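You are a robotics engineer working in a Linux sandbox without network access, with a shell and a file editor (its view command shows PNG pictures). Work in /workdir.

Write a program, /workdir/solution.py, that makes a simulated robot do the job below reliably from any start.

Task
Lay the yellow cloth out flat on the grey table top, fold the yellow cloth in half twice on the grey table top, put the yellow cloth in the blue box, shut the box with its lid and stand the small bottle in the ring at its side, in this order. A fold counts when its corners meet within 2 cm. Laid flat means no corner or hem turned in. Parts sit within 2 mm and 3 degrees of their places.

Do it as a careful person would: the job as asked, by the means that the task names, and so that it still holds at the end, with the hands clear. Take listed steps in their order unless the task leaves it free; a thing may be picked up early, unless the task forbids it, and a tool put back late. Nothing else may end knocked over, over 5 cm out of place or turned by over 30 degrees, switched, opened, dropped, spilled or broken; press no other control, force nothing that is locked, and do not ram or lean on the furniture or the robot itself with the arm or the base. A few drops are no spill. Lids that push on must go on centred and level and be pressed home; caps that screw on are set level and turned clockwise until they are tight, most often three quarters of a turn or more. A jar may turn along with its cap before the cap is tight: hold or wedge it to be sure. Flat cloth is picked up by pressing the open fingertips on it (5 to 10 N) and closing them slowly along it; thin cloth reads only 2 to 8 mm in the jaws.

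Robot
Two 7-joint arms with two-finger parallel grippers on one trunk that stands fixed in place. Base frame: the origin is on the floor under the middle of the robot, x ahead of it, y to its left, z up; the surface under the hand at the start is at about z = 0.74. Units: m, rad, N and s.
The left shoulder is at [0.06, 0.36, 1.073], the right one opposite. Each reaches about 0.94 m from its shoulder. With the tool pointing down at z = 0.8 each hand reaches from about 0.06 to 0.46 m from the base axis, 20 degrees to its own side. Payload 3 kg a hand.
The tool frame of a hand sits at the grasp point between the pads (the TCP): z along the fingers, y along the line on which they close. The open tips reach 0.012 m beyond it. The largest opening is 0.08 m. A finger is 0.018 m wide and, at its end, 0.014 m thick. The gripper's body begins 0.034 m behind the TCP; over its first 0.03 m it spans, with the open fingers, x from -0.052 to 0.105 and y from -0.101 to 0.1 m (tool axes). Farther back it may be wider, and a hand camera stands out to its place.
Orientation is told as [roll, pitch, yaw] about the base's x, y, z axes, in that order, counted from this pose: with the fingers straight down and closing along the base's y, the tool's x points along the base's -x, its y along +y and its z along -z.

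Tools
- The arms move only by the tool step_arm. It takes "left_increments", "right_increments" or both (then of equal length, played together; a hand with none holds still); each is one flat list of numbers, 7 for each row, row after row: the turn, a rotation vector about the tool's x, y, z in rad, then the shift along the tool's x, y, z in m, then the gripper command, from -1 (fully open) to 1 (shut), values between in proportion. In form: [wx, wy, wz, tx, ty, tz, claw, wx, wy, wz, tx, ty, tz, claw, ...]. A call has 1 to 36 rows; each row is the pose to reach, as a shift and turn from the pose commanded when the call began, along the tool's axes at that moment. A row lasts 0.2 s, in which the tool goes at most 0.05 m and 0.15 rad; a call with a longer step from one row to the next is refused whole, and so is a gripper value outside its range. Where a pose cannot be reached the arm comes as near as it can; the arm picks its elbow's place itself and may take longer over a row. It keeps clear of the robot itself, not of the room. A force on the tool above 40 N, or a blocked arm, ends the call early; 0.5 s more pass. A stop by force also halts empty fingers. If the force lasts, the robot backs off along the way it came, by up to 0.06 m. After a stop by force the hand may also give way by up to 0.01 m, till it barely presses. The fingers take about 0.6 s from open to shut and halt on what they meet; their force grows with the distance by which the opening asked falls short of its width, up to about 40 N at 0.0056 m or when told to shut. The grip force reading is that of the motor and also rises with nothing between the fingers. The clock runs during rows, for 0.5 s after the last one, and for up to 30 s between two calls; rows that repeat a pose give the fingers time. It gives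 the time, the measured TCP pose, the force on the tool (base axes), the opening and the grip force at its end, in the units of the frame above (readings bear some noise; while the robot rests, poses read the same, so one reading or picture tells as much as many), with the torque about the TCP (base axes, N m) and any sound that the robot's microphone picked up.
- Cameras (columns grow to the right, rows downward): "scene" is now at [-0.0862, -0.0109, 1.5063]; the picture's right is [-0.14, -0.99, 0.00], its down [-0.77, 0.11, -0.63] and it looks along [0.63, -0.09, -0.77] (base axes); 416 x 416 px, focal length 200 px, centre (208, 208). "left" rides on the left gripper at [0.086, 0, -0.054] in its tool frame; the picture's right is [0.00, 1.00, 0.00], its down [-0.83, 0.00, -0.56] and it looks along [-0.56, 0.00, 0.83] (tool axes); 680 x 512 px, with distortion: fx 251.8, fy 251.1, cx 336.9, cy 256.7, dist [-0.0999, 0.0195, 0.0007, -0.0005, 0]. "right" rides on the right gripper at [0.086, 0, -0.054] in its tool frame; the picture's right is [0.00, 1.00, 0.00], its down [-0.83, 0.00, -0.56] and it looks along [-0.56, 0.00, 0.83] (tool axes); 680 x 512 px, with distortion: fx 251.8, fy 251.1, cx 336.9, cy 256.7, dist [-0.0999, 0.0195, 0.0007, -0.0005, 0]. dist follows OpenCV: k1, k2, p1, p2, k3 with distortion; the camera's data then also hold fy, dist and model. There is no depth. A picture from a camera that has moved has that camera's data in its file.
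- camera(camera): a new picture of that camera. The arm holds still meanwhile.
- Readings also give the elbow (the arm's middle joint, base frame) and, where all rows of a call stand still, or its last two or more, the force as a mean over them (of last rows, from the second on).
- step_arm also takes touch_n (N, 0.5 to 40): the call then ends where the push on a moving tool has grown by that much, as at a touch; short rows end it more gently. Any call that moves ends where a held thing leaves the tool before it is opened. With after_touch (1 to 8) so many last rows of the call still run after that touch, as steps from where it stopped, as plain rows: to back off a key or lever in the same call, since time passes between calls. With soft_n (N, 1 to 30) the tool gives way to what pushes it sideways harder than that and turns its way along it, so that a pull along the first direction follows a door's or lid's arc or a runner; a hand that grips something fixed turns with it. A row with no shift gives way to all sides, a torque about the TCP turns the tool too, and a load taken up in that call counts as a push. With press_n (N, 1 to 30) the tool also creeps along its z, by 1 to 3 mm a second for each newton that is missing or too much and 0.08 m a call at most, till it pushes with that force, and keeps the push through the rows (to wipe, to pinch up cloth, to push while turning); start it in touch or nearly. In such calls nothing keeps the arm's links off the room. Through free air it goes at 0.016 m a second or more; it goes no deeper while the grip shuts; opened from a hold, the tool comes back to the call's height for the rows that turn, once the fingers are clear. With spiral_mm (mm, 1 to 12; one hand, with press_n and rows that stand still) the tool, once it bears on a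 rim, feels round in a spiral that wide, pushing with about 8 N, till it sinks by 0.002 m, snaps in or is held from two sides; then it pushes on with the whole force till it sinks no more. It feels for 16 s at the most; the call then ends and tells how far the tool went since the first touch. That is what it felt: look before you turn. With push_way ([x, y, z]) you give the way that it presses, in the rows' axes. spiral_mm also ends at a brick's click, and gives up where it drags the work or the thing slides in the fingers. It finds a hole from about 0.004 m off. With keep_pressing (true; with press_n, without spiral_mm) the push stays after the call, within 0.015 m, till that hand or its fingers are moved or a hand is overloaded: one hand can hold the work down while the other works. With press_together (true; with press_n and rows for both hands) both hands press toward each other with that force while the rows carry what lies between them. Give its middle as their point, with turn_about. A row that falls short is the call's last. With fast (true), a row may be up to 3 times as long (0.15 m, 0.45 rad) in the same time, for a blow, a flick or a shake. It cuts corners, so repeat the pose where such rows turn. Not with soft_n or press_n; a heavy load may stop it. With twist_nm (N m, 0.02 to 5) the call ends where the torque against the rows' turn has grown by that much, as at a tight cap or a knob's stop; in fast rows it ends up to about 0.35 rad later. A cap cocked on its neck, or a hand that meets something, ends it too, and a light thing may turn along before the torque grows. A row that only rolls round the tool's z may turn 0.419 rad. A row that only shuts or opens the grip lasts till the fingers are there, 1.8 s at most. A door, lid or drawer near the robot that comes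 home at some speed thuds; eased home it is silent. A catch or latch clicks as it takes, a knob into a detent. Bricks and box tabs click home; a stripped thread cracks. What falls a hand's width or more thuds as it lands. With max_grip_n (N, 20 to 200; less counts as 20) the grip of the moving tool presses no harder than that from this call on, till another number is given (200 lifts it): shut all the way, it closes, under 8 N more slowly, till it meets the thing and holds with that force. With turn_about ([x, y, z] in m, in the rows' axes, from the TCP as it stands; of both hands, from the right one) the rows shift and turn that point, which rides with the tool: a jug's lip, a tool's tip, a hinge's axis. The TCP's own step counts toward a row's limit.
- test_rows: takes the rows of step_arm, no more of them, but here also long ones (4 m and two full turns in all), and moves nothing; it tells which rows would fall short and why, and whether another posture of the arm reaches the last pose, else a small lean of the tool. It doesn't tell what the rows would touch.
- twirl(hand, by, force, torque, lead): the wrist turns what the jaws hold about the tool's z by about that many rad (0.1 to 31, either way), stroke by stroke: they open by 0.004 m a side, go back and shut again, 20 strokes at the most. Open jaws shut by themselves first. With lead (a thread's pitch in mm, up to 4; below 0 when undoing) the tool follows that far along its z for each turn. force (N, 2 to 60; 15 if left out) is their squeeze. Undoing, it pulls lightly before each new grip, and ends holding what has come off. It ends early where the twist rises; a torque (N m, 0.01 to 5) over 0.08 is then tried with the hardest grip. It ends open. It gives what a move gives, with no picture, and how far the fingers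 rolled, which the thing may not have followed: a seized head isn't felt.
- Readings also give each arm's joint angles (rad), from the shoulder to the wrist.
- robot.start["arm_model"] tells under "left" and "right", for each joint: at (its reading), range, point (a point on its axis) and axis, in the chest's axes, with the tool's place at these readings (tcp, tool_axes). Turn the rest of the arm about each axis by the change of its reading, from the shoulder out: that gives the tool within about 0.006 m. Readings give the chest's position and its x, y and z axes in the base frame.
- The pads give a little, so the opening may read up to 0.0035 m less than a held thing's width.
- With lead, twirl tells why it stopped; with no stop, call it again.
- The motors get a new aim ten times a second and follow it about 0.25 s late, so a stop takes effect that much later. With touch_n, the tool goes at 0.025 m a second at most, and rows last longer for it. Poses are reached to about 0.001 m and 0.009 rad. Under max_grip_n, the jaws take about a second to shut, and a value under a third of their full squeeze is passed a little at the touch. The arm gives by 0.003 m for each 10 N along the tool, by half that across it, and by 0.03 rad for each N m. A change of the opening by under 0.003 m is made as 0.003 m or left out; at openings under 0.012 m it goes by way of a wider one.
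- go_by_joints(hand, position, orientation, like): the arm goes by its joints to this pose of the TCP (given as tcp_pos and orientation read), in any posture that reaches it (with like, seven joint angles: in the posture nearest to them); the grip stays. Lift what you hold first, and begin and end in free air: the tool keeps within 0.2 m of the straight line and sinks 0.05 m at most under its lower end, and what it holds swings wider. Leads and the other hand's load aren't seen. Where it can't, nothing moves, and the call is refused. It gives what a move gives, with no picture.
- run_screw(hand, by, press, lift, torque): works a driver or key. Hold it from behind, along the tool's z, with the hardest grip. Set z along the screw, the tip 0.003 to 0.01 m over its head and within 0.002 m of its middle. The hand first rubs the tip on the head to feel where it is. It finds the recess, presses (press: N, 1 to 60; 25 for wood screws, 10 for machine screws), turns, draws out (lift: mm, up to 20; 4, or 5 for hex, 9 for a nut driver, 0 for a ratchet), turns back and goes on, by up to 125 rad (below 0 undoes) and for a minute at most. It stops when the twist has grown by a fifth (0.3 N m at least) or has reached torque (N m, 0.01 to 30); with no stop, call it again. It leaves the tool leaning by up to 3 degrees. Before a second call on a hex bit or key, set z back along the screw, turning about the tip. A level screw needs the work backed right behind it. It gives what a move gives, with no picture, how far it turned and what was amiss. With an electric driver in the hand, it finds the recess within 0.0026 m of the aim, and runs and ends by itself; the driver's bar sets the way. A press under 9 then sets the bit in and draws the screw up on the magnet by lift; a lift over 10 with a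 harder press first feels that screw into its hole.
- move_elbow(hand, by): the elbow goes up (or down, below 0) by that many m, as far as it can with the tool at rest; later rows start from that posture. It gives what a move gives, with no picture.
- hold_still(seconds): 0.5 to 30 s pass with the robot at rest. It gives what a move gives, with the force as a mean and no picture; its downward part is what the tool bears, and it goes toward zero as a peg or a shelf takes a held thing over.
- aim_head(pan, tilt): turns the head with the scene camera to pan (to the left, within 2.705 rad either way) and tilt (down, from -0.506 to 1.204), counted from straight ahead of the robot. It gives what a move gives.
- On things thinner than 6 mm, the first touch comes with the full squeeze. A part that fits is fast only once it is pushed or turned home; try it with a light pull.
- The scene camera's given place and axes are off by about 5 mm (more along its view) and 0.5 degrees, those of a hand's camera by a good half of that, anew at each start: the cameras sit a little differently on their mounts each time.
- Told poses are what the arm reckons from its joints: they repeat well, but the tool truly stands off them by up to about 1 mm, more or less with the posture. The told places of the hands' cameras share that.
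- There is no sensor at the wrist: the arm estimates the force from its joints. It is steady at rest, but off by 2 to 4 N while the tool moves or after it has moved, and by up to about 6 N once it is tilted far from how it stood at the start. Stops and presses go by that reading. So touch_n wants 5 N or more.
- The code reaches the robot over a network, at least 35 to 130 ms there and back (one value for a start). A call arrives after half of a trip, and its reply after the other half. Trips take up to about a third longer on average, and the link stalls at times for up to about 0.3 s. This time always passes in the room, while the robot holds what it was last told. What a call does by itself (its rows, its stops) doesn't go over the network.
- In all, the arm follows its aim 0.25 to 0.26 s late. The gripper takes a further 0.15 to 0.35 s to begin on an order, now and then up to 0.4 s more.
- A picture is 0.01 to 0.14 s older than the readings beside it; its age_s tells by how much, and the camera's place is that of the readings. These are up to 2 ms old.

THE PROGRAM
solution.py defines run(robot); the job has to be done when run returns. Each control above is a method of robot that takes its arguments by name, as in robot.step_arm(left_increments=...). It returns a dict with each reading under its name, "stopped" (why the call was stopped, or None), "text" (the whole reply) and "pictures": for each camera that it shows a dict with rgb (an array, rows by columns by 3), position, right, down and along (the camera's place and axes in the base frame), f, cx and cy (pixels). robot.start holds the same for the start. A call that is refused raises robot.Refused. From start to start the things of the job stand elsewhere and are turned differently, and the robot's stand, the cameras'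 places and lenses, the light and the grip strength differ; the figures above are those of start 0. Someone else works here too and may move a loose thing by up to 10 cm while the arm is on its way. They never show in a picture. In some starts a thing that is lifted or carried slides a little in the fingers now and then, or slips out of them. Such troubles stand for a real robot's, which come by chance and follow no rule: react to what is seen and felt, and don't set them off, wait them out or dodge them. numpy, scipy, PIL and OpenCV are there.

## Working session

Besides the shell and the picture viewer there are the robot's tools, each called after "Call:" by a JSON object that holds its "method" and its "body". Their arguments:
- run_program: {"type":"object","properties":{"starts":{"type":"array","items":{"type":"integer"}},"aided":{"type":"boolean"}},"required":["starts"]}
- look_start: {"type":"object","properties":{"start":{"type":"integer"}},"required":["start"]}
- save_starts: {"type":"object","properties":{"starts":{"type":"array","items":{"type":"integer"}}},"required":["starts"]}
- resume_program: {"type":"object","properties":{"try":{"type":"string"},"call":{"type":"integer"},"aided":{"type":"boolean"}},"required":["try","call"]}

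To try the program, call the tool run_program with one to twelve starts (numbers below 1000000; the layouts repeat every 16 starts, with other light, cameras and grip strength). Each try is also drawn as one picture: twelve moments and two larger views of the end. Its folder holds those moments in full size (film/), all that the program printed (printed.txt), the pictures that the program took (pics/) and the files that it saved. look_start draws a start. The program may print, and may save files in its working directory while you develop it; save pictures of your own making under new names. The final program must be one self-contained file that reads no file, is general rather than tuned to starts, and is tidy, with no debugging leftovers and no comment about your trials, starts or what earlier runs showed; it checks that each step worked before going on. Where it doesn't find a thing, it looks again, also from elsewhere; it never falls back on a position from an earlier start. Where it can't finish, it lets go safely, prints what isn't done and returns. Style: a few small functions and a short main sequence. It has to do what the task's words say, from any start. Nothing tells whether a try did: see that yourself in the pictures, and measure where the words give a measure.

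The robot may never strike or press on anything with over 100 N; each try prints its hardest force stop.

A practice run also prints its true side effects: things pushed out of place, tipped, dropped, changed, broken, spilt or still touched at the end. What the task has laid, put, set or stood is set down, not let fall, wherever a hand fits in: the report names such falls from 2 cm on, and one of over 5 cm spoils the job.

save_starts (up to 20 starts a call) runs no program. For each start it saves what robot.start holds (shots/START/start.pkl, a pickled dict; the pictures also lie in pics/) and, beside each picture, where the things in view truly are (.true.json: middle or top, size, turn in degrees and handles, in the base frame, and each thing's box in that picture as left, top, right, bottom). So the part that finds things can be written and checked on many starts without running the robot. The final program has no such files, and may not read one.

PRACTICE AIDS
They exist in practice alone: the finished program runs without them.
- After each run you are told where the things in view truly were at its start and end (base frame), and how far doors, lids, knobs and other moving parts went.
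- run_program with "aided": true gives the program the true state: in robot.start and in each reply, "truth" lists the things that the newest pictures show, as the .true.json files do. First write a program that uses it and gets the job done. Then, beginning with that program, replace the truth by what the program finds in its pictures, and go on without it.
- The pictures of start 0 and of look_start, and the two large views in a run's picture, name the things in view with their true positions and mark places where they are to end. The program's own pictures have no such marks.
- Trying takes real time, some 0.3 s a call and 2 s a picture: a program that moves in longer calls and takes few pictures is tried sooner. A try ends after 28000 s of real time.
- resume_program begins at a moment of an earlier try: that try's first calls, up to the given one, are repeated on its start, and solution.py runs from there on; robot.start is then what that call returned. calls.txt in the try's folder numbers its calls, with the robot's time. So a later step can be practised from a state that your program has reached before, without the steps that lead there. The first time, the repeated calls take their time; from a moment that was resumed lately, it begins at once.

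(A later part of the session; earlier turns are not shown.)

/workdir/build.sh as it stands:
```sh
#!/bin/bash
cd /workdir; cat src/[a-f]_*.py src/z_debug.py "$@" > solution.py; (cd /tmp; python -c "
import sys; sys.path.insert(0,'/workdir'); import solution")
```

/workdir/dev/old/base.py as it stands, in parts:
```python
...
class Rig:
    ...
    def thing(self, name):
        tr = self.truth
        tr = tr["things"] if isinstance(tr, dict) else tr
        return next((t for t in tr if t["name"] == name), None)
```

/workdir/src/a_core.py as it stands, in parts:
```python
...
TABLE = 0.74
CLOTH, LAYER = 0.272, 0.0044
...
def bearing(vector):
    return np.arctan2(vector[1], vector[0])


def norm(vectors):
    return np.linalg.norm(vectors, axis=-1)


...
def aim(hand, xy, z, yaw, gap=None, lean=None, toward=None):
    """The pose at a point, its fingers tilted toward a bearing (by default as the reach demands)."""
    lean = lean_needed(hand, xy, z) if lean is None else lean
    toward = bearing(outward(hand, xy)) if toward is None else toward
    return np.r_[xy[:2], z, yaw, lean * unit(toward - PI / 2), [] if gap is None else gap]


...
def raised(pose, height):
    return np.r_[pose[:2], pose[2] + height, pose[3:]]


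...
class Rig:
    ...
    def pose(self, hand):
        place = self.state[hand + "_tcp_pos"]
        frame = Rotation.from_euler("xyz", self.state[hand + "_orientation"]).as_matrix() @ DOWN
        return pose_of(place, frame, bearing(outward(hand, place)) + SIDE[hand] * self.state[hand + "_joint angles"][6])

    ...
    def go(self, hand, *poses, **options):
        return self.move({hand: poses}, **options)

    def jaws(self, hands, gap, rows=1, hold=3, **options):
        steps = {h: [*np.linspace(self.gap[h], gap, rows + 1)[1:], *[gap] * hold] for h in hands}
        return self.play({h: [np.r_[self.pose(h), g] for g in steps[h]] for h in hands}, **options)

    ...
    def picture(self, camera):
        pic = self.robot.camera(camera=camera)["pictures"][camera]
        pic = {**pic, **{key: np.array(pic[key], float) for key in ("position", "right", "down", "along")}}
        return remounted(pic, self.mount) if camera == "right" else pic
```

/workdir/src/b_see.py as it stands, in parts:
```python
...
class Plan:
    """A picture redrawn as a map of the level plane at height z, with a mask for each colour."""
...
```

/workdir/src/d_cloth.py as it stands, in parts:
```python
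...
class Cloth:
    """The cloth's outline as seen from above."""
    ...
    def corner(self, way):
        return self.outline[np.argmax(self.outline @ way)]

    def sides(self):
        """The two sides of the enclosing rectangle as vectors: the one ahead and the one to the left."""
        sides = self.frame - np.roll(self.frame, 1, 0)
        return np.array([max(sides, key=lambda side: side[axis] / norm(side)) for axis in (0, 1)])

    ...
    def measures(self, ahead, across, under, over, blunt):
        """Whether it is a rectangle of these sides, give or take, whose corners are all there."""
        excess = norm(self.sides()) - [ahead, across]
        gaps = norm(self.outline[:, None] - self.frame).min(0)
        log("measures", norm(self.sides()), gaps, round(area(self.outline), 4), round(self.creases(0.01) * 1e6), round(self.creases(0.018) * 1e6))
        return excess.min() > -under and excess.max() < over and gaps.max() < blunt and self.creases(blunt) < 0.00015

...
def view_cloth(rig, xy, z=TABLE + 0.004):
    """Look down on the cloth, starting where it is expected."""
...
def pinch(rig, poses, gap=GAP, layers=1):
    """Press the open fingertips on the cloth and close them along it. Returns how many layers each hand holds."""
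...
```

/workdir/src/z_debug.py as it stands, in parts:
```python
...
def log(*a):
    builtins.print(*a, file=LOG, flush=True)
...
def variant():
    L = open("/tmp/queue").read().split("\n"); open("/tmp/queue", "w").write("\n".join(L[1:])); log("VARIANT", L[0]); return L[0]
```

```bash
cd /workdir && cat src/e_rigid.py src/f_main.py src/z_debug.py; cat dev/e21.py; cat dev/res.sh
```

```text
# ---------------------------------------------------------------- the lid and the bottle

def pick_up(rig, see, point, pose, size):
    """Close the right hand on a located thing, making sure on the way down that it is still there."""
    rig.travel({"right": raised(pose, 0.05)})
    for height in (0.05, 0):
        touched = height == 0 and rig.go("right", pose, step=0.005, touch_n=8)
        if touched or norm(look_closely(rig, see, point, 0.06)[1] - point) > 0.008:
            raise Failed("the thing has moved")
    rig.jaws(["right"], 0, max_grip_n=40)
    if abs(rig.width("right") - size) > 0.005:
        release(rig)
        raise Failed("the grip missed")
    return rig.pose("right")


def lower(rig, pose, above):
    """Lower the load from above a pose until it touches; returns how far above the pose it stayed."""
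    rig.go("right", raised(pose, above), step=0.03)
    rig.go("right", raised(pose, -0.012), step=0.002, touch_n=5)
    return rig.pose("right")[2] - pose[2]


def fit_in(rig, home, above, play):
    """Lower the load into its seat, feeling round for it if it lands on the rim."""
    if lower(rig, home, above) > play:
        rig.jaws(["right"], 0, hold=2, press_n=7, spiral_mm=5)
    log("high", rig.pose("right")[2] - home[2])
    if rig.pose("right")[2] - home[2] > play:
        raise Failed("it did not go home")


def release(rig):
    rig.jaws(["right"], 0.055, rows=3, hold=2)
    here = rig.pose("right")
    rig.go("right", np.r_[here[:3] - 0.07 * axes(here)[:, 2], here[3:]], step=0.025)


def set_down(rig, pose, height=0.11):
    here = rig.pose("right")
    rig.go("right", raised(here, max(0, pose[2] + height - here[2])), raised(pose, height))
    lower(rig, pose, 0.03)
    release(rig)


def place(rig, grip, how, *where):
    """Put a gripped thing in its place and let go; if that fails, set it back where it was taken."""
    try:
        how(rig, grip, *where)
    except Failed:
        if rig.holds("right"):
            set_down(rig, grip)
        raise
    release(rig)


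def knob_grip(point):
    """Far out the tool must lean; it then has its camera on the high side."""
    lean = lean_needed("right", point, point[2])
    yaw = bearing(outward("right", point)) + (PI if lean_needed("right", point, TABLE) > 0 else 0.5)
    return aim("right", point, point[2] + 0.001, yaw, 0.06, lean)


def moved_along(pose, held, goal):
    """The tool's pose that takes a held thing from one pose to another."""
    turn = axes(goal) @ axes(held).T
    return pose_of(goal[:3] + turn @ (pose[:3] - held[:3]), turn @ axes(pose), pose[3] + goal[3] - held[3])


def lid_in_hand(rig, guess):
    lid, _, share = fit_square([rig.picture("right")], guess, [2, 4, 5])
    log("lid", lid, share)
    if share < 0.35:
        raise Failed("the lid's outline is unclear")
    return lid


def seat_lid(rig, grip, box):
    """Carry the gripped lid level to the box, see how it sits in the hand, and lower it in."""
    lid = lid_in_hand(rig, np.r_[grip[:2], LID_ON_TABLE])
    turn = bearing(outward("right", box)) + 0.5 - grip[3]
    yaw = lid[3] + turn + wrap(box[3] - lid[3] - turn, PI / 2)
    via = np.array([0.55, max(lid[1], box[1], -0.68)])
    way = [np.r_[lid[:2] + (via - lid[:2]) * min(1, 2 * t), 0.87, lid[3] + (yaw - lid[3]) * t, 0, 0] for t in np.linspace(0, 1, 5)]
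    way += [np.r_[box[:2], z, yaw, 0, 0] for z in (0.87, LID_ON_BOX + 0.025)]
    rig.go("right", *(moved_along(grip, lid, goal) for goal in way), hold=1)
    pose = rig.pose("right")
    fit_in(rig, moved_along(pose, lid_in_hand(rig, moved_along(lid, grip, pose)), raised(way[-1], -0.025)), 0.01, 0.002)


def shut_box(rig, known):
    """One attempt to shut the box. A lid that lies askew on it is first taken back to the table."""
    knob = find(rig, "lid", see_knob, KNOB_Z, knob_grip)
    log("knob", knob)
    if knob[2] > KNOB_Z + 0.008 and "lid" in known:
        pick_up(rig, see_knob, knob, knob_grip(knob), KNOB)
        set_down(rig, knob_grip(known["lid"]))
        return False
    known["lid"], known["box"] = knob, find_box(rig)
    place(rig, pick_up(rig, see_knob, knob, knob_grip(knob), KNOB), seat_lid, known["box"])
    home = np.r_[known["box"][:2], KNOB_Z + LID_ON_BOX - LID_ON_TABLE]
    off = locate(rig, see_knob, home, knob_grip) - home
    log("knob off", off)
    return norm(off[:2]) < 0.008 and abs(off[2]) < 0.004


def bottle_grip(point, by_wall=False):
    """The camera is on the open side; by the wall on the right, the hand also leans away from it."""
    pose = aim("right", point, point[2] - 0.015, -PI / 2, 0.06, max(0, lean_needed("right", point, point[2])))
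    pose[4] -= 0.12 * (by_wall or point[1] < -0.78)
    return pose


def right_bottle(rig, cap):
    """Take the fallen bottle by its body, turn it cap up and stand it on the free part of the table."""
    rig.travel({"right": bottle_grip(cap + [0, 0.02, 0.18])})
    plan = Plan(rig.picture("right"), cap[2], cap, 0.09, 0.001)
    body = np.dstack(np.meshgrid(np.linspace(0.02, 0.07, 20), np.linspace(-0.013, 0.013, 14)))
    foot = max(np.linspace(-PI, PI, 180), key=lambda way: plan.at(plan.rgb.min(2), cap[:2] + spun(body, way)).mean())
    pose = aim("right", cap[:2] + 0.027 * unit(foot), cap[2] + 0.002, in_range("right", cap, foot), 0.05, 0.4, foot)
    log("lying", foot, pose)
    grip = pick_up(rig, see_cap, cap, pose, BOTTLE)
    rig.go("right", raised(grip, 0.9 - grip[2]), aim("right", [0.66, -0.4], 0.9, PI, lean=0.3))
    set_down(rig, aim("right", [0.73, -0.38], CAP_Z - 0.027, PI, lean=PI / 2 - 0.4), 0.06)


def insert_bottle(rig, grip, cap, ring):
    along = axes(grip)[:2, 1]
    foot = cap[:2] + along * ((grip[:2] - cap[:2]) @ along)
    home = np.r_[grip[:3] + np.r_[ring - foot, CAP_IN_RING - cap[2]], grip[3:]]
    rig.go("right", raised(grip, home[2] + 0.08 - grip[2]), raised(home, 0.08), raised(home, 0.05), step=0.03)
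    fit_in(rig, home, 0.04, 0.01)


def stand_bottle(rig, known):
    """One attempt to stand the bottle in the ring. Returns whether it was already seen to stand there."""
    cap = find(rig, "bottle", see_cap, CAP_Z, bottle_grip)
    lid = search(rig, "lid", see_knob, KNOB_Z + LID_ON_BOX - LID_ON_TABLE)
    box, ring = measure_box(rig, lid, LID_ON_BOX)
    log("cap", cap, ring, box)
    if norm(cap[:2] - ring) < 0.006 and abs(cap[2] - CAP_IN_RING) < 0.005:
        return True
    floor = LID_ON_BOX if abs(spun(cap[:2] - box[:2], -box[3])).max() < BOX / 2 else TABLE
    if cap[2] < floor + 0.045:
        right_bottle(rig, cap)
    else:
        place(rig, pick_up(rig, see_cap, cap, bottle_grip(cap, ring[1] < -0.78), BOTTLE), insert_bottle, cap, ring)
    return False


# ---------------------------------------------------------------- the job

def let_go(rig):
    """Lower whatever is held until it touches, open the hands and take them clear."""
    try:
        for hand in SIDE:
            if rig.holds(hand):
                rig.go(hand, raised(rig.pose(hand), 0.775 - rig.pose(hand)[2]), step=0.005, touch_n=6)
        shut = [hand for hand in SIDE if rig.gap[hand] == 0]
        if shut:
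            unpinch(rig, shut, 0.055)
        rig.park(*SIDE)
    except Failed as why:
        print("While letting go:", why)


def persist(rig, attempt, known, tries):
    """Repeat an attempt until it reports its step as done."""
    for _ in range(tries):
        try:
            if attempt(rig, known):
                return True
        except Failed as why:
            print(f"{attempt.__name__}: {why}")
            let_go(rig)
    return False


def run(robot):
    rig, known = Rig(robot), {}
    steps = [("survey the table", survey, 4),
             ("lay the cloth flat, fold it twice and put it in the box", box_cloth, 40),
             ("shut the box", shut_box, 8),
             ("stand the bottle in the ring", stand_bottle, 10)]
    while steps and persist(rig, steps[0][1], known, steps[0][2]):
        steps.pop(0)
    let_go(rig)
    print("Not done: " + "; ".join(name for name, *_ in steps) if steps else "All done.")


# ---- DEBUG
import pickle, builtins, sys, time
LOG = open("log.txt", "w")
def log(*a):
    builtins.print(*a, file=LOG, flush=True)
np.set_printoptions(precision=4, suppress=True, linewidth=220)
def _caller():
    f = sys._getframe(2); names = []
    while f and len(names) < 4:
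        n = f.f_code.co_name
        if n not in ("move", "go", "play", "jaws", "_play", "_say", "travel", "<lambda>", "<listcomp>", "<dictcomp>", "picture", "_picture") : names.append(n)
        if n == "run": break
        f = f.f_back
    return names
_init0, _play0 = Rig.__init__, Rig.play
def _init(self, robot):
    _init0(self, robot); self.n = 0; self.truth = robot.start.get("truth"); self.calls = 0
def _thing(self, name):
    tr = self.truth
    if not tr: return None
    tr = tr["things"] if isinstance(tr, dict) else tr
    return next((t for t in tr if t["name"] == name), None)
def _play(self, paths, **kw):
    try:
        return _play0(self, paths, **kw)
    finally:
        _say(self, paths)
def _say(self, paths):
    s = self.state; r = s["stopped"]
    out = []
    for h, w in paths.items():
        err = norm(self.pose(h)[:3] - w[-1][:3])
        out.append(f"{h[0].upper()} {self.pose(h).round(3)} F={s[h+'_contact_force']} w={s[h+'_grip_width']} gf={s[h+'_grip_force']:.0f} E={np.round(s[h+'_elbow'],2)} q={np.round(s[h+'_joint angles'],1)}" + (f" SHORT {err:.3f}" if err > 0.012 and not r else ""))
    snd = [l for l in s["text"].split("\n") if "sound" in l.lower() or "heard" in l.lower()]
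    log("t=%.1f" % s["clock"], _caller()[0], *out, "STOP " + r[:90] if r else "", *snd)
def _picture(self, camera, tag=None):
    r = self.robot.camera(camera=camera)
    pic = r["pictures"][camera]
    pic = {**pic, **{key: np.array(pic[key], float) for key in ("position", "right", "down", "along")}}
    self.n += 1
    if camera == "right": pic = remounted(pic, self.mount)
    tag = tag or "-".join(_caller()[:2][::-1])
    self.truth = r.get("truth")
    pickle.dump(dict(pic=pic, truth=self.truth, pose={h: self.pose(h) for h in SIDE}, mount=self.mount, state={k: v for k, v in self.state.items() if k not in ("pictures", "arm_model")}), open(f"s{self.n:03d}_{camera}_{tag}.pkl", "wb"))
    t = self.thing("yellow cloth")
    log("  shot", self.n, camera, tag, *([t["own_corners"], t["lies_open"]] if t else []))
    return pic
Rig.__init__, Rig.play, Rig.picture, Rig.thing = _init, _play, _picture, _thing

def print(*a):
    log("PRINT", *a); builtins.print(*a)

def variant():
    L = open("/tmp/queue").read().split("\n"); open("/tmp/queue", "w").write("\n".join(L[1:])); log("VARIANT", L[0]); return L[0]
def halve(rig, cloth, way, holds, layers, end, gap=0.05, off=0.0, z_end=0.775, sweep=0.04, wide=0.0, top=0.91, run=0.2, lean=None):
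    along = np.array([-way[1], way[0]]) if layers == 1 else np.array([way[1], -way[0]]) * -1
    def poses(at, *places, wide=wide, lean=None):
        return {h: [aim(h, at + hold * (1 + wide) + on * way, z, in_range(h, at, bearing(-hold) if layers == 1 else bearing(along)), None, lean, None if lean is None else bearing(-way))
                    for on, z in places] for h, hold in holds.items()}
    pinch(rig, {h: p[0] for h, p in poses(cloth.centre, (off, TABLE + 0.016), wide=0).items()}, gap, layers)
    rig.move(poses(cloth.centre, (off, 0.82), (off, top)), step=0.02)
    rig.move(poses(end, (-run, top)), step=0.02, hold=3)
    rig.move(poses(end, (0, z_end), lean=lean), step=0.015)
    rig.jaws(holds, 0.04, hold=2)
    rig.move(poses(end, (sweep, z_end + 0.002), (sweep + 0.02, z_end + 0.06), lean=lean), step=0.02)

def err(g, tag):
    c = np.array(g.thing("yellow cloth")["own_corners"]) * 1000
    if tag == 0: log("ERR0", *(c - [*c.mean(0)[:2], 740]).round().astype(int))
    elif tag == 1: log("ERR1", (c[0] - c[1]).round(), (c[3] - c[2]).round())
    else: log("ERR2", *(c - [*c.mean(0)[:2], 740]).round().astype(int), "max", norm(c[:, None, :2] - c[:, :2]).max().round())


def flip(rig, cloth, gap=0.042, inset=0.027, end=-0.055, z=0.777, wide=0.05, sweep=0.06, rise=0.0, hold=0.055, press=9, tilt=0):
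    ahead, way = cloth.sides() / norm(cloth.sides())[:, None]; h = "right"
    def poses(corner, *places):
        return [aim(h, corner - hold * ahead + on * way, z, bearing(ahead)) for on, z in places]
    start = cloth.corner(ahead - way)
    pose = poses(start, (inset, TABLE + 0.016))[0]
    pose[4] += tilt
    pinch(rig, {h: pose}, gap, 2)
    rig.go(h, *poses(start, (inset, 0.81), (inset - 0.04, 0.862), (inset + 0.025, 0.85)), step=0.022)
    goal = Cloth(Plan(rig.picture(h), TABLE + 0.008, start + 0.14 * way, 0.2, 0.001)).corner(ahead + way); log("FOLD", goal)
    rig.go(h, *poses(goal, (end - 0.015, 0.812), (end, z)), step=0.02)
    rig.picture(h, "side")
    rig.jaws([h], wide, hold=2)
    rig.picture(h, "side")
    rig.go(h, *poses(goal, (end + sweep, z + rise)), step=0.02)
    rig.picture(h, "side")
    rig.go(h, *poses(goal, (end + sweep, z + 0.05)), step=0.02)

def run(robot):
    g = Rig(robot); V, W = eval(variant()); near = 0.568
    c = view_cloth(g, np.array([0.73, 0]))
    ahead, left = c.sides() / norm(c.sides())[:, None]
    halve(g, c, -ahead, {h: 0.124 * SIDE[h] * left for h in SIDE}, 1, np.array([near + 0.07, -0.03]), wide=0.02, **V)
    c = view_cloth(g, np.array([0.7, 0]), 0.75); c.measures(CLOTH, CLOTH, 0, 0, 0); err(g, 1)
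    flip(g, c, **W)
    c = view_cloth(g, c.centre, 0.758); c.measures(CLOTH, CLOTH, 0, 0, 0); err(g, 2)
#!/bin/bash
for r in "$@"; do d=$(ls -d /workdir/runs/${r}*); echo "== $r"; awk '/ pinch /{p=$0; next} p{s=""; while(match(p,/w=[0-9.]+ gf=[0-9]+/)){s=s" "substr(p,RSTART,RLENGTH); p=substr(p,RSTART+RLENGTH)}; print "pinch" s; p=""} /^(VARIANT|ERR|measures|PRINT)/{print}' $d/log.txt | sed -E 's/ +/ /g; s/\[ /[/g' | cut -c1-150; done
```

```bash
cd /workdir && ls runs | tail -8; grep -h -E "FOLD|ERR|measures" runs/05[2-5]*/log.txt | cut -c1-200; ls runs/052*/ ; cat dev/side.py dev/show.py
```

```text
048_start7
049_start7
050_start7
051_start7
052_start7
053_start7
054_start7
055_start7
measures [0.1412 0.2822] [0.0038 0.0073 0.01   0.003 ] 0.0378 0 0
ERR1 [-6. -1. 12.] [11. -3.  2.]
FOLD [ 0.9468 -0.096 ]
measures [0.2604 0.1384] [0.005  0.0817 0.0273 0.0067] 0.0273 2061 1657
ERR2 [101 -68  43] [101 -68  32] [-105   64    3] [-98  72   5] max 244.0
measures [0.1399 0.2831] [0.0037 0.0069 0.0071 0.0043] 0.0378 0 0
ERR1 [-7.  1. 12.] [-4.  3.  5.]
FOLD [ 0.9462 -0.091 ]
measures [0.2495 0.1353] [0.0027 0.0685 0.0217 0.0041] 0.0261 2403 1785
ERR2 [ 97 -69  38] [ 97 -65  27] [-95  68   3] [-98  65   9] max 237.0
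measures [0.1399 0.2813] [0.0037 0.0053 0.0072 0.0038] 0.0376 0 0
ERR1 [-7.  2. 12.] [-4.  2.  6.]
FOLD [ 0.9473 -0.127 ]
measures [0.1738 0.2818] [0.0161 0.0095 0.0204 0.054 ] 0.0315 1202 878
ERR2 [ 89 -60  24] [  42 -135    5] [-74 111   3] [-56  85   8] max 272.0
measures [0.1413 0.2849] [0.0049 0.0087 0.0076 0.004 ] 0.0375 1 1
ERR1 [13.  6. 10.] [0. 9. 5.]
FOLD [0.7445 0.0437]
measures [0.1464 0.2397] [0.0203 0.0816 0.0069 0.0138] 0.0247 2823 2228
ERR2 [-20  56  15] [  22 -162   12] [-8 68  3] [ 8 36  4] max 232.0
calls.txt
film
film.png
log.txt
pics
printed.txt
s001_right_run-view_cloth.pkl
s002_right_run-view_cloth.pkl
s003_right_run-flip.pkl
s004_right_side.pkl
s005_right_side.pkl
s006_right_side.pkl
s007_right_run-view_cloth.pkl
s008_right_run-view_cloth.pkl
solution.py
from vis import *
import sys
# side.py run... : crops of the side shots, then the top view
ims=[];n=0
for r in sys.argv[1:]:
    r=glob.glob(f'../runs/{r}_start*')[0]; row=[]
    for f in sorted(glob.glob(r+'/s*side.pkl')):
        im=load(f)['pic']['rgb'][170:470,150:522];im=cv2.resize(im,(300,241),interpolation=cv2.INTER_AREA); row.append(im)
    for f in sorted(glob.glob(r+'/s*view_cloth.pkl'))[-1:]:
        d=load(f); t=truth(d,'yellow cloth'); c=t['centre']; res=0.0012
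        box=(c[0]-.15,c[0]+.15,c[1]-.18,c[1]+.18); im=ortho(d['pic'],0.748,*box,res).copy()
        for k,q in enumerate(t['own_corners']):
            p=(int((box[3]-q[1])/res),int((box[1]-q[0])/res)); cv2.circle(im,p,2,(255,0,0),1); cv2.putText(im,str(k),(p[0]+3,p[1]),0,.3,(255,0,0))
        row.append(im); print(r,t['own_corners'],[l for l in open(r+'/log.txt') if l.startswith('VARIANT')])
    row=[cv2.convertScaleAbs(i,alpha=min(2.0,110/np.median(i))) for i in row]
    cv2.putText(row[0],r[8:],(2,12),0,.42,(0,255,0)); ims.append(row); n=max(n,len(row))
sheet([i for row in ims for i in row+[np.zeros((9,9,3),np.uint8)]*(n-len(row))],n)
from vis import *
import sys
# show.py cols width files...
cols,w=int(sys.argv[1]),int(sys.argv[2]); ims=[]
for f in sys.argv[3:]:
    d=load(f); im=d['pic']['rgb']; im=cv2.resize(im,(w,int(w*im.shape[0]/im.shape[1])),interpolation=cv2.INTER_AREA)
    im=cv2.convertScaleAbs(im,alpha=min(2.0,110/np.median(im)))
    cv2.putText(im,'/'.join(f.split('/')[-2:])[:-4],(2,12),0,.42,(0,255,0)); ims.append(im)
sheet(ims,cols)
```

```bash
cd /workdir/dev && python show.py 3 500 ../runs/052_start7/s002*.pkl ../runs/052_start7/s003*.pkl ../runs/055_start7/s002*.pkl ../runs/055_start7/s003*.pkl ../runs/055_start7/s004*.pkl ../runs/055_start7/s007*.pkl; cat vis.py
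```

```text
import numpy as np, cv2, pickle, glob, json

def project(pic, pts):
    d = np.asarray(pts, float) - pic["position"]
    z = d @ pic["along"]
    zz = np.maximum(z, 1e-3)
    x, y = d @ pic["right"] / zz, d @ pic["down"] / zz
    r2 = x * x + y * y
    if "dist" in pic:
        k1, k2, p1, p2, k3 = pic["dist"]
        s = 1 + r2 * (k1 + r2 * (k2 + r2 * k3))
        x, y = x * s + 2 * p1 * x * y + p2 * (r2 + 2 * x * x), y * s + p1 * (r2 + 2 * y * y) + 2 * p2 * x * y
    uv = np.stack([pic["f"] * x + pic["cx"], pic.get("fy", pic["f"]) * y + pic["cy"]], -1)
    uv[(z < 0.005) | (r2 > 4.5)] = -1e4
    return uv

def ortho(pic, z, x0, x1, y0, y1, res=0.001, img=None):
    xs = np.arange(x1, x0, -res); ys = np.arange(y1, y0, -res)
    X, Y = np.meshgrid(xs, ys, indexing="ij")
    uv = project(pic, np.stack([X, Y, np.full_like(X, z)], -1)).astype(np.float32)
    return cv2.remap(pic["rgb"] if img is None else img, uv[..., 0], uv[..., 1], cv2.INTER_LINEAR)

def load(f):
    return pickle.load(open(f, "rb"))

def truth(d, name):
    tr = d["truth"]
    if tr is None: return None
    tr = tr["things"] if isinstance(tr, dict) else tr
    return next((t for t in tr if t["name"] == name), None)

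def sheet(ims, cols, out="/tmp/m.png"):
    h = max(i.shape[0] for i in ims); w = max(i.shape[1] for i in ims)
    rows = (len(ims) + cols - 1) // cols
    W = np.zeros((rows * h, cols * w, 3), np.uint8)
    for k, i in enumerate(ims):
        if i.ndim == 2: i = np.dstack([i] * 3)
        W[k // cols * h:k // cols * h + i.shape[0], k % cols * w:k % cols * w + i.shape[1]] = i
    cv2.imwrite(out, W[..., ::-1])

def tops(files, box=(0.55, 0.95, -0.35, 0.35), res=0.0018, cols=4):
    ims = []
    for f in files:
        d = load(f)
        im = ortho(d["pic"], 0.744, *box, res).copy()
        t = truth(d, "yellow cloth")
        if t:
            for k, c in enumerate(t["own_corners"]):
                p = (int((box[3] - c[1]) / res), int((box[1] - c[0]) / res))
                cv2.circle(im, p, 3, (255, 0, 0), 1); cv2.putText(im, str(k), (p[0] + 4, p[1]), 0, 0.35, (255, 0, 0))
        cv2.putText(im, f.replace("/workdir/", "").replace("../", "").replace("runs/", "")[:-4] + (" %.2f" % t["lies_open"] if t else ""), (2, 10), 0, 0.36, (0, 255, 0))
        ims.append(im)
    sheet(ims, cols)

def side_view(d, c=(0.52, 0.0), z0=1.30, z1=0.86, w=0.12, res=0.0012, mark=True):
    pic = d["pic"]; c = np.array(c)
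    v = c - pic["position"][:2]; v /= np.linalg.norm(v); r = np.array([v[1], -v[0]])
    Z, U = np.meshgrid(np.arange(z0, z1, -res), np.arange(-w, w, res), indexing="ij")
    uv = project(pic, np.stack([c[0] + U * r[0], c[1] + U * r[1], Z], -1)).astype(np.float32)
    im = cv2.remap(pic["rgb"], uv[..., 0], uv[..., 1], cv2.INTER_LINEAR)
    t = truth(d, "yellow cloth")
    if t and mark:
        for k, p in enumerate(t["own_corners"]):
            q = np.array(p) - pic["position"]; q = pic["position"] + q * ((c - pic["position"][:2]) @ v) / (q[:2] @ v)
            px = (int(((q[:2] - c) @ r + w) / res), int((z0 - q[2]) / res))
            cv2.circle(im, px, 3, (255, 0, 0), 1); cv2.putText(im, str(k), (px[0] + 4, px[1]), 0, 0.35, (255, 0, 0))
    return im
```

View /tmp/m.png

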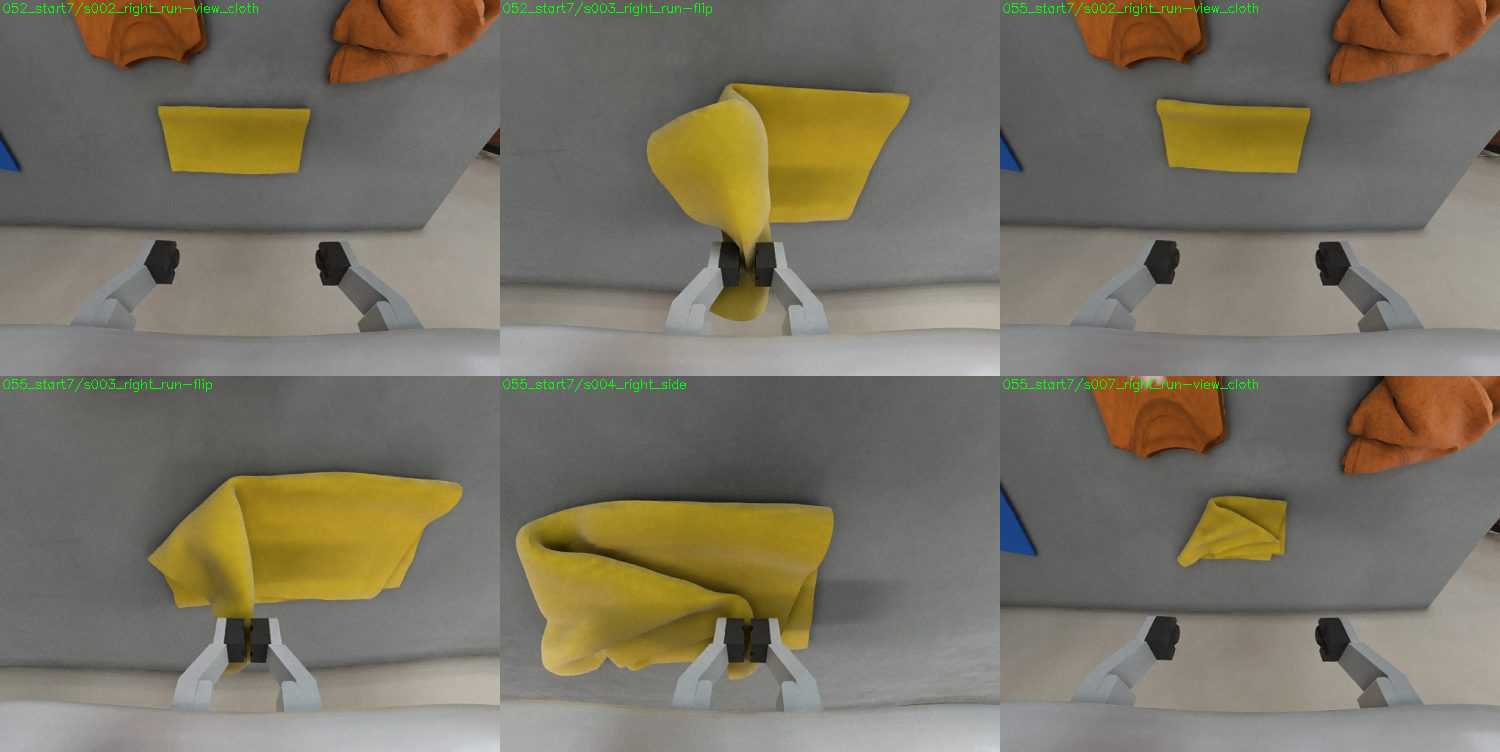

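```bash
cd /workdir && for r in 037 038 039 040 041 042 043 044 045 046 047 048 049 050 051 052 053 054 055; do dev/res.sh $r | grep -v measures | tr '\n' '|' | cut -c1-420; echo; done; cat dev/e20.py | tail -12
```

```text
== 037|pinch w=0.0045 gf=25|

== 038|VARIANT [{}, dict(gap=0.07, z_end=0.782)]|pinch w=0.0104 gf=22 w=0.0067 gf=16|pinch w=0.0094 gf=23|

== 039|VARIANT "mid", dict(wide=0.02)|pinch w=0.0104 gf=23 w=0.0085 gf=4|

== 040|VARIANT "acc", dict(end=0.04)|pinch w=0.0041 gf=25 w=0.0041 gf=25|

== 041|VARIANT dict(gap=0.04), dict(gap=0.05, off=-0.008)|pinch w=0.0041 gf=25 w=0.0041 gf=25|ERR1 [6. 3. 11.] [-9. 0. -3.]|pinch w=0.0103 gf=23|ERR2 [-10 -6 3] [7 -10 5] [-3 9 23] [7 6 24] max 21.0|

== 042|VARIANT dict(gap=0.05, off=-0.003), dict(gap=0.07, off=-0.008)|pinch w=0.0059 gf=6 w=0.005 gf=17|ERR1 [5. 0. 11.] [-9. 1. -3.]|pinch w=0.0113 gf=22|ERR2 [12 -19 3] [0 4 4] [-11 8 11] [-2 6 14] max 35.0|

== 043|VARIANT dict(gap=0.075), dict(gap=0.06, off=-0.008)|pinch w=0.0058 gf=25 w=0.0049 gf=25|ERR1 [8. 8. 10.] [-1. -6. -5.]|pinch w=0.0101 gf=23|ERR2 [-6 -16 2] [5 -10 3] [-2 13 23] [4 14 28] max 32.0|

== 044|VARIANT dict(gap=0.045, off=-0.003, clear=-0.02), dict(gap=0.078, off=-0.008, clear=-0.02)|pinch w=0.0058 gf=4 w=0.0043 gf=25|ERR1 [49. 1. 7.] [-42. 1. 0.]|pinch w=0.0124 gf=22|ERR2 [-26 -25 2] [30 -18 4] [-24 20 4] [20 23 15] max 66.0|

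== 045|VARIANT dict(gap=0.05, off=-0.008, clear=0.02), dict()|pinch w=0.0041 gf=24 w=0.0059 gf=3|ERR1 [15. 5. 26.] [-13. 0. -19.]|pinch w=0.0094 gf=25|

== 046|VARIANT dict(gap=0.06, off=-0.008, clear=0.02), dict(gap=0.045, inset=0.028, end=-0.055, wide=0.07, sweep=0.07)|pinch w=0.007 gf=16 w=0.0056 gf=8|ERR1 [3. 7. 9.] [13. -8. -5.]|pinch w=0.0083 gf=7|

== 047|VARIANT dict(gap=0.07, off=-0.008, clear=0.02), dict(gap=0.06, inset=0.036, end=-0.06, z=0.79, wide=0.06, sweep=0.07)|pinch w=0.0049 gf=25 w=0.0049 gf=25|ERR1 [-15. 2. 11.] [16. -2. -5.]|pinch w=0.0106 gf=23|

== 048|VARIANT dict(gap=0.05, off=-0.004), dict(gap=0.05, off=-0.012)|pinch w=0.005 gf=15 w=0.0104 gf=23|ERR0 [8 -136 47] [-8 -138 33] [-8 137 33] [9 137 40]|ERR1 [-7. 0. 12.] [7. 0. 4.]|ERR1 [-7. 0. 12.] [7. 0. 4.]|pinch w=0.0085 gf=24|ERR0 [2 -20 35] [-4 -5 11] [0 10 42] [2 15 48]|ERR2 [9 -25 3] [-10 24 4] [-2 1 10] [3 0 15] max 53.0|ERR2 [9 -25 3] [-10 24 4] [-1 1 10] [3 0 15] max 53.0|

== 049|VARIANT dict(gap=0.06, off=-0.004), dict(gap=0.06, off=-0.012, x=0.015)|pinch w=0.0104 gf=23 w=0.0103 gf=24|ERR0 [7 -135 46] [-7 -138 33] [-9 136 31] [9 136 45]|ERR1 [-3. 2. 12.] [-2. 2. 5.]|ERR1 [-3. 2. 12.] [-3. 2. 6.]|pinch w=0.0088 gf=25|ERR0 [3 -20 40] [-2 -8 26] [1 10 54] [-1 18 61]|ERR2 [6 -15 3] [-4 20 4] [0 -4 14] [0 -2 20] max 36.0|ERR2 [5 -15 3] [-5 20 5] [0 -4 14] [-1 -2 20] max 36.0|

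== 050|VARIANT dict(gap=0.042, off=-0.004), dict(gap=0.045, off=-0.012, x=0.015)|pinch w=0.0041 gf=25 w=0.0043 gf=25|ERR0 [12 -134 49] [-8 -140 34] [-12 134 19] [8 140 46]|ERR1 [-6. 6. 11.] [-8. 4. 5.]|ERR1 [-6. 5. 11.] [-8. 5. 5.]|pinch w=0.0083 gf=24|ERR0 [18 -22 49] [-2 -10 16] [-4 13 42] [-12 19 49]|ERR2 [20 -28 3] [0 22 4] [-6 2 13] [-14 4 19] max 54.0|ERR2 [20 -28 3] [0 22 4] [-6 2 13] [-14 4 19] max 54.0|

== 051|VARIANT dict(gap=0.07, off=-0.004), dict(gap=0.07, off=-0.012)|pinch w=0.005 gf=25 w=0.0083 gf=25|ERR0 [3 -134 60] [-15 -140 46] [2 136 39] [10 139 61]|ERR1 [-2. 6. 11.] [-10. 4. 5.]|ERR1 [-2. 6. 11.] [-10. 4. 5.]|pinch w=0.0081 gf=24|ERR0 [10 -18 43] [-5 -8 3] [2 11 55] [-7 15 61]|ERR2 [14 -22 3] [-11 38 4] [2 -11 14] [-5 -6 19] max 65.0|ERR2 [14 -22 3] [-11 38 4] [3 -11 14] [-5 -6 19] max 65.0|

== 052|VARIANT dict(gap=0.055, off=-0.003), dict()|pinch w=0.0047 gf=25 w=0.0104 gf=23|ERR1 [-6. -1. 12.] [11. -3. 2.]|pinch w=0.0085 gf=25|ERR2 [101 -68 43] [101 -68 32] [-105 64 3] [-98 72 5] max 244.0|

== 053|VARIANT dict(gap=0.06, off=-0.003), dict(gap=0.05, inset=0.028, z=0.774, sweep=0.07, end=-0.06)|pinch w=0.0103 gf=25 w=0.0101 gf=25|ERR1 [-7. 1. 12.] [-4. 3. 5.]|pinch w=0.0104 gf=20|ERR2 [97 -69 38] [97 -65 27] [-95 68 3] [-98 65 9] max 237.0|

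== 054|VARIANT dict(gap=0.058, off=-0.002), dict(gap=0.045, inset=0.018, tilt=0.16, end=-0.05)|pinch w=0.0104 gf=23 w=0.0104 gf=23|ERR1 [-7. 2. 12.] [-4. 2. 6.]|pinch w=0.0041 gf=25|ERR2 [89 -60 24] [42 -135 5] [-74 111 3] [-56 85 8] max 272.0|

== 055|VARIANT dict(gap=0.062, off=-0.002), dict(gap=0.035, inset=0.014, tilt=0.18, end=-0.045)|pinch w=0.0104 gf=24 w=0.0061 gf=17|ERR1 [13. 6. 10.] [0. 9. 5.]|pinch w=0.0034 gf=25|ERR2 [-20 56 15] [22 -162 12] [-8 68 3] [8 36 4] max 232.0|

    elif tag == 1: log("ERR1", (c[0] - c[1]).round(), (c[3] - c[2]).round())
    else: log("ERR2", *(c - [*c.mean(0)[:2], 740]).round().astype(int), "max", norm(c[:, None, :2] - c[:, :2]).max().round())

def run(robot):
    g = Rig(robot); V, W = eval(variant()); near = 0.568
    c = view_cloth(g, np.array([0.73, 0]))
    ahead, left = c.sides() / norm(c.sides())[:, None]
    halve(g, c, -ahead, {h: 0.124 * SIDE[h] * left for h in SIDE}, 1, np.array([near + 0.07, 0]), wide=0.02, **V)
    c = view_cloth(g, np.array([0.7, 0]), 0.75); c.measures(CLOTH, CLOTH, 0, 0, 0); err(g, 1)
    ahead, left = c.sides() / norm(c.sides())[:, None]
    halve(g, c, -left, {"right": W.pop("x", 0) * ahead}, 2, c.centre - 0.25 * left, z_end=0.782, run=0.25, **W)
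    c = view_cloth(g, c.centre - 0.2 * left, 0.758); c.measures(CLOTH, CLOTH, 0, 0, 0); err(g, 2)awk: warning: command line argument `/workdir/runs/037_start2' is a directory: skipped
```

```bash
cd /workdir && sed -n 82,112p runs/052_start7/calls.txt | cut -c1-110; grep -A3 -n "shot 2" runs/052_start7/log.txt | cut -c1-250
```

```text
82 179.8 s go_by_joints
83 183.0 s step_arm
84 183.1 s camera
85 183.9 s step_arm
86 184.0 s camera
87 187.8 s step_arm
88 191.5 s step_arm
89 193.5 s step_arm
90 197.9 s step_arm
91 198.7 s step_arm
92 200.9 s step_arm
93 203.3 s step_arm
94 207.3 s step_arm
95 209.3 s step_arm
96 211.3 s step_arm
97 212.3 s step_arm
98 216.3 s step_arm
99 216.4 s camera
100 219.2 s step_arm
101 222.9 s step_arm
102 224.9 s step_arm
103 228.0 s step_arm
104 228.8 s step_arm
105 231.8 s step_arm
106 231.9 s camera
107 235.1 s step_arm
108 235.2 s camera
109 237.3 s step_arm
110 237.4 s camera
111 238.8 s step_arm
112 238.9 s camera
16:  shot 2 right run-view_cloth [[0.746, -0.166, 0.756], [0.752, -0.165, 0.744], [0.741, 0.112, 0.743], [0.752, 0.109, 0.745]] 0.5
17-measures [0.1412 0.2822] [0.0038 0.0073 0.01   0.003 ] 0.0378 0 0
18-ERR1 [-6. -1. 12.] [11. -3.  2.]
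19-t=219.2 pinch R [ 0.69  -0.139  0.819 -0.019  0.004  0.002] F=[-1.8, 0.0, -0.1] w=0.0419 gf=0 E=[ 0.31 -0.26  1.26] q=[ 0.4  0.7 -0.1  1.7  0.1  0.7  0.3] 
```

```bash
cd /workdir && cat > dev/e22.py <<'EOF'
def err(g, tag):
    c = np.array(g.thing("yellow cloth")["own_corners"]) * 1000
    log("ERR", tag, *(c - [*c[2:].mean(0)[:2], 740]).round().astype(int), "max", norm(c[:, None, :2] - c[:, :2]).max().round())

def near_corner(rig, h, guess, way, z=TABLE + 0.006):
    plan = Plan(rig.picture(h, "side"), z, guess, 0.06, 0.001)
    return Cloth(plan).corner(way)

def flip(rig, cloth, gap=0.05, inset=0.03, end=-0.06, z=0.777, wide=0.05, sweep=0.07, rise=0.0, hold=0.05, back=0.04):
    ahead, way = cloth.sides() / norm(cloth.sides())[:, None]; h = "right"
    def poses(corner, *places):
        return [aim(h, corner - hold * ahead + on * way, z, bearing(ahead)) for on, z in places]
    start = cloth.corner(ahead - way)
    pinch(rig, {h: poses(start, (inset, TABLE + 0.016))[0]}, gap, 2)
    rig.go(h, *poses(start, (inset, 0.81), (inset - back, 0.862), (inset + 0.025, 0.85)), step=0.022)
    goal = near_corner(rig, h, cloth.corner(ahead + way), ahead + way); log("FOLD", goal, cloth.corner(ahead + way)); err(rig, "mid")
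    rig.go(h, *poses(goal, (end - 0.015, 0.812), (end, z)), step=0.02)
    rig.jaws([h], wide, hold=2)
    rig.picture(h, "side"); err(rig, "open")
    rig.go(h, *poses(goal, (end + sweep, z + rise)), step=0.02)
    rig.picture(h, "side"); err(rig, "swept")
    rig.go(h, *poses(goal, (end + sweep, z + 0.05)), step=0.02)

def accordion(rig, cloth, gap=0.05, inset=0.03, hold=0.05, end=0.012, press=5, slide=0.013, low=0.84, run=0.3):
    ahead, way = cloth.sides() / norm(cloth.sides())[:, None]; h = "right"
    def poses(corner, *places):
        return [aim(h, corner - hold * ahead + on * way, z, bearing(ahead)) for on, z in places]
    start = cloth.corner(ahead - way)
    pinch(rig, {h: poses(start, (inset, TABLE + 0.016))[0]}, gap, 2)
    rig.go(h, *poses(start, (inset, 0.81), (inset + 0.03, 0.9), (inset + 0.1, 1.0), (-0.1, 1.03)), step=0.025, hold=3)
    rig.go(h, *poses(start, (-0.1 + run, low)), step=0.02)
    rig.go(h, *poses(start, (-0.1 + run - 0.01, 0.87)), step=0.02)
    c = Cloth(Plan(rig.picture(h, "side"), TABLE + 0.006, start + (run - 0.1 - 0.2) * way, 0.09, 0.001))
    goal = c.corner(ahead - way); log("FOLD", goal); err(rig, "mid")
    rig.go(h, *poses(goal, (0.08, 0.85), (inset + end + 0.005, 0.81), (inset + end, 0.785)), step=0.02)
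    rig.picture(h, "side"); err(rig, "down")
    rig.jaws([h], 0, hold=4, press_n=press)
    rig.go(h, np.r_[rig.pose(h) - np.r_[slide * way, 0, 0, 0, 0], gap], step=0.003, hold=2, press_n=press)
    rig.picture(h, "side"); err(rig, "open")
    rig.go(h, raised(rig.pose(h), 0.06), step=0.03)

def run(robot):
    g = Rig(robot); f, W = eval(variant()); near = 0.568
    c = view_cloth(g, np.array([0.7, 0]), 0.75); err(g, "strip")
    f(g, c, **W)
    c = view_cloth(g, c.centre, 0.758); c.measures(CLOTH, CLOTH, 0, 0, 0); err(g, "end")
EOF
./build.sh dev/e22.py; cat > /tmp/queue <<'EOF'
flip, dict()
accordion, dict()
flip, dict(gap=0.044, inset=0.027, end=-0.055, wide=0.07, sweep=0.08, z=0.78)
EOF
```

```text
(no output)
```

Call:
{"method": "resume_program", "body": {"try": "052_start7", "call": 98, "aided": true}}

```text
start 7: the program crashed; ended at 233 s after 9 calls; force stops 0; side effects: plate cloth is still touched; picture: runs/056_start7/film.png
truly, at the start (base frame, m): yellow cloth middle [0.542, -0.427, 0.755], its own corners [[0.513, -0.442, 0.743], [0.546, -0.55, 0.745], [0.654, -0.518, 0.743], [0.613, -0.342, 0.743]], 46% lying open; grey table top top [0.597, -0.203, 0.74], turned 90.0 degrees; cloth box top [0.365, -0.699, 0.744], turned -85.0 degrees; blue box middle [0.367, -0.717, 0.762], turned -85.0 degrees; blue lid middle [0.641, -0.644, 0.757], turned -12.0 degrees; small bottle middle [0.575, -0.817, 0.787], turned 84.0 degrees; folded orange t-shirt middle [0.449, -0.165, 0.771], turned -89.0 degrees; folded orange t-shirt middle [0.452, -0.16, 0.75], turned -91.0 degrees; orange t-shirt middle [0.474, 0.234, 0.766], its own corners (two of the hem, then the upper outer ends) [[0.492, 0.227, 0.741], [0.458, 0.285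, 0.741], [0.436, 0.321, 0.745], [0.54, 0.161, 0.741]], the middle of its top edge [0.474, 0.349, 0.741], 24% lying open
truly, at the end (base frame, m): yellow cloth middle [0.688, -0.091, 0.779], its own corners [[0.743, -0.139, 0.837], [0.742, -0.14, 0.823], [0.75, 0.001, 0.743], [0.761, -0.005, 0.745]], 27% lying open; grey table top top [0.597, -0.203, 0.74], turned 90.0 degrees; blue lid middle [0.641, -0.644, 0.757], turned -12.0 degrees; folded orange t-shirt middle [0.441, -0.165, 0.771], turned -87.0 degrees; folded orange t-shirt middle [0.443, -0.16, 0.75], turned -89.0 degrees; orange t-shirt middle [0.474, 0.234, 0.766], its own corners (two of the hem, then the upper outer ends) [[0.492, 0.227, 0.741], [0.458, 0.285, 0.741], [0.436, 0.321, 0.745], [0.54, 0.161, 0.741]], the middle of its top edge [0.474, 0.349, 0.741], 24% lying open
Traceback (most recent call last):
  File "solution.py", line 1051, in run
    f(g, c, **W)
    ~^^^^^^^^^^^
  File "solution.py", line 1022, in flip
    goal = near_corner(rig, h, cloth.corner(ahead + way), ahead + way); log("FOLD", goal, cloth.corner(ahead + way)); err(rig, "mid")
  File "solution.py", line 1013, in near_corner
    return Cloth(plan).corner(way)
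           ~~~~~^^^^^^
  File "solution.py", line 471, in __init__
    self.plan, self.outline = plan, plan.outlines(plan.yellow)[0]
                                    ~~~~~~~~~~~~~~~~~~~~~~~~~~^^^
IndexError: list index out of range
```

Call:
{"method": "resume_program", "body": {"try": "052_start7", "call": 98, "aided": true}}

```text
start 7: the program ran to its end; ended at 250 s after 20 calls; force stops 0; side effects: none; picture: runs/057_start7/film.png
truly, at the start (base frame, m): yellow cloth middle [0.542, -0.427, 0.755], its own corners [[0.513, -0.442, 0.743], [0.546, -0.55, 0.745], [0.654, -0.518, 0.743], [0.613, -0.342, 0.743]], 46% lying open; grey table top top [0.597, -0.203, 0.74], turned 90.0 degrees; cloth box top [0.365, -0.699, 0.744], turned -85.0 degrees; blue box middle [0.367, -0.717, 0.762], turned -85.0 degrees; blue lid middle [0.641, -0.644, 0.757], turned -12.0 degrees; small bottle middle [0.575, -0.817, 0.787], turned 84.0 degrees; folded orange t-shirt middle [0.449, -0.165, 0.771], turned -89.0 degrees; folded orange t-shirt middle [0.452, -0.16, 0.75], turned -91.0 degrees; orange t-shirt middle [0.474, 0.234, 0.766], its own corners (two of the hem, then the upper outer ends) [[0.492, 0.227, 0.741], [0.458, 0.285, 0.741], [0.436, 0.321, 0.745], [0.54, 0.161, 0.741]], the middle of its top edge [0.474, 0.349, 0.741], 24% lying open
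truly, at the end (base frame, m): yellow cloth middle [0.68, -0.078, 0.756], its own corners [[0.727, -0.155, 0.776], [0.717, -0.146, 0.749], [0.734, -0.152, 0.743], [0.762, -0.116, 0.747]], 28% lying open; grey table top top [0.597, -0.203, 0.74], turned 90.0 degrees; blue box middle [0.367, -0.717, 0.762], turned -85.0 degrees; blue lid middle [0.641, -0.644, 0.757], turned -12.0 degrees; small bottle middle [0.575, -0.817, 0.787], turned 84.0 degrees; orange t-shirt middle [0.474, 0.234, 0.766], its own corners (two of the hem, then the upper outer ends) [[0.492, 0.227, 0.741], [0.458, 0.285, 0.741], [0.436, 0.321, 0.745], [0.54, 0.161, 0.741]], the middle of its top edge [0.474, 0.349, 0.741], 24% lying open; folded orange t-shirt middle [0.441, -0.165, 0.771], turned -87.0 degrees; folded orange t-shirt middle [0.443, -0.16, 0.75], turned -89.0 degrees
```

Call:
{"method": "resume_program", "body": {"try": "052_start7", "call": 98, "aided": true}}

```text
start 7: the program crashed; ended at 232 s after 9 calls; force stops 0; side effects: plate cloth is still touched; picture: runs/058_start7/film.png
truly, at the start (base frame, m): yellow cloth middle [0.542, -0.427, 0.755], its own corners [[0.513, -0.442, 0.743], [0.546, -0.55, 0.745], [0.654, -0.518, 0.743], [0.613, -0.342, 0.743]], 46% lying open; grey table top top [0.597, -0.203, 0.74], turned 90.0 degrees; cloth box top [0.365, -0.699, 0.744], turned -85.0 degrees; blue box middle [0.367, -0.717, 0.762], turned -85.0 degrees; blue lid middle [0.641, -0.644, 0.757], turned -12.0 degrees; small bottle middle [0.575, -0.817, 0.787], turned 84.0 degrees; folded orange t-shirt middle [0.449, -0.165, 0.771], turned -89.0 degrees; folded orange t-shirt middle [0.452, -0.16, 0.75], turned -91.0 degrees;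 orange t-shirt middle [0.474, 0.234, 0.766], its own corners (two of the hem, then the upper outer ends) [[0.492, 0.227, 0.741], [0.458, 0.285, 0.741], [0.436, 0.321, 0.745], [0.54, 0.161, 0.741]], the middle of its top edge [0.474, 0.349, 0.741], 24% lying open
truly, at the end (base frame, m): yellow cloth middle [0.683, -0.094, 0.779], its own corners [[0.742, -0.136, 0.847], [0.741, -0.144, 0.826], [0.742, 0.0, 0.743], [0.752, -0.005, 0.745]], 27% lying open; grey table top top [0.597, -0.203, 0.74], turned 90.0 degrees; blue box middle [0.367, -0.717, 0.762], turned -85.0 degrees; blue lid middle [0.641, -0.644, 0.757], turned -12.0 degrees; folded orange t-shirt middle [0.441, -0.165, 0.771], turned -87.0 degrees; folded orange t-shirt middle [0.443, -0.16, 0.75], turned -89.0 degrees; orange t-shirt middle [0.474, 0.234, 0.766], its own corners (two of the hem, then the upper outer ends) [[0.492, 0.227, 0.741], [0.458, 0.285, 0.741], [0.436, 0.321, 0.745], [0.54, 0.161, 0.741]], the middle of its top edge [0.474, 0.349, 0.741], 24% lying open
Traceback (most recent call last):
  File "solution.py", line 1051, in run
    f(g, c, **W)
    ~^^^^^^^^^^^
  File "solution.py", line 1022, in flip
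    goal = near_corner(rig, h, cloth.corner(ahead + way), ahead + way); log("FOLD", goal, cloth.corner(ahead + way)); err(rig, "mid")
  File "solution.py", line 1013, in near_corner
    return Cloth(plan).corner(way)
           ~~~~~^^^^^^
  File "solution.py", line 471, in __init__
    self.plan, self.outline = plan, plan.outlines(plan.yellow)[0]
                                    ~~~~~~~~~~~~~~~~~~~~~~~~~~^^^
IndexError: list index out of range
```

```bash
cd /workdir; dev/res.sh 056 057 058; cd dev; python side.py 056 057 058 >/dev/null
```

```text
== 056
VARIANT flip, dict()
ERR strip [0 -276 16] [6 -276 4] [-6 2 3] [6 -2 5] max 278.0
pinch w=0.0088 gf=25
== 057
VARIANT accordion, dict()
ERR strip [0 -276 16] [6 -276 4] [-6 2 3] [6 -2 5] max 278.0
pinch w=0.0088 gf=25
ERR mid [-2 129 118] [-2 129 103] [-14 -18 3] [14 18 7] max 147.0
ERR down [-22 -2 37] [-19 1 19] [-14 -18 3] [14 18 7] max 46.0
ERR open [-22 -17 37] [-24 -7 11] [-14 -18 3] [14 18 7] max 50.0
measures [0.1519 0.1489] [0.0114 0.0087 0.0134 0.0137] 0.0199 463 154
ERR end [-21 -21 36] [-31 -12 9] [-14 -18 3] [14 18 7] max 54.0
== 058
VARIANT flip, dict(gap=0.044, inset=0.027, end=-0.055, wide=0.07, sweep=0.08, z=0.78)
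ERR strip [0 -276 16] [6 -276 4] [-6 2 3] [6 -2 5] max 278.0
pinch w=0.0085 gf=24
```

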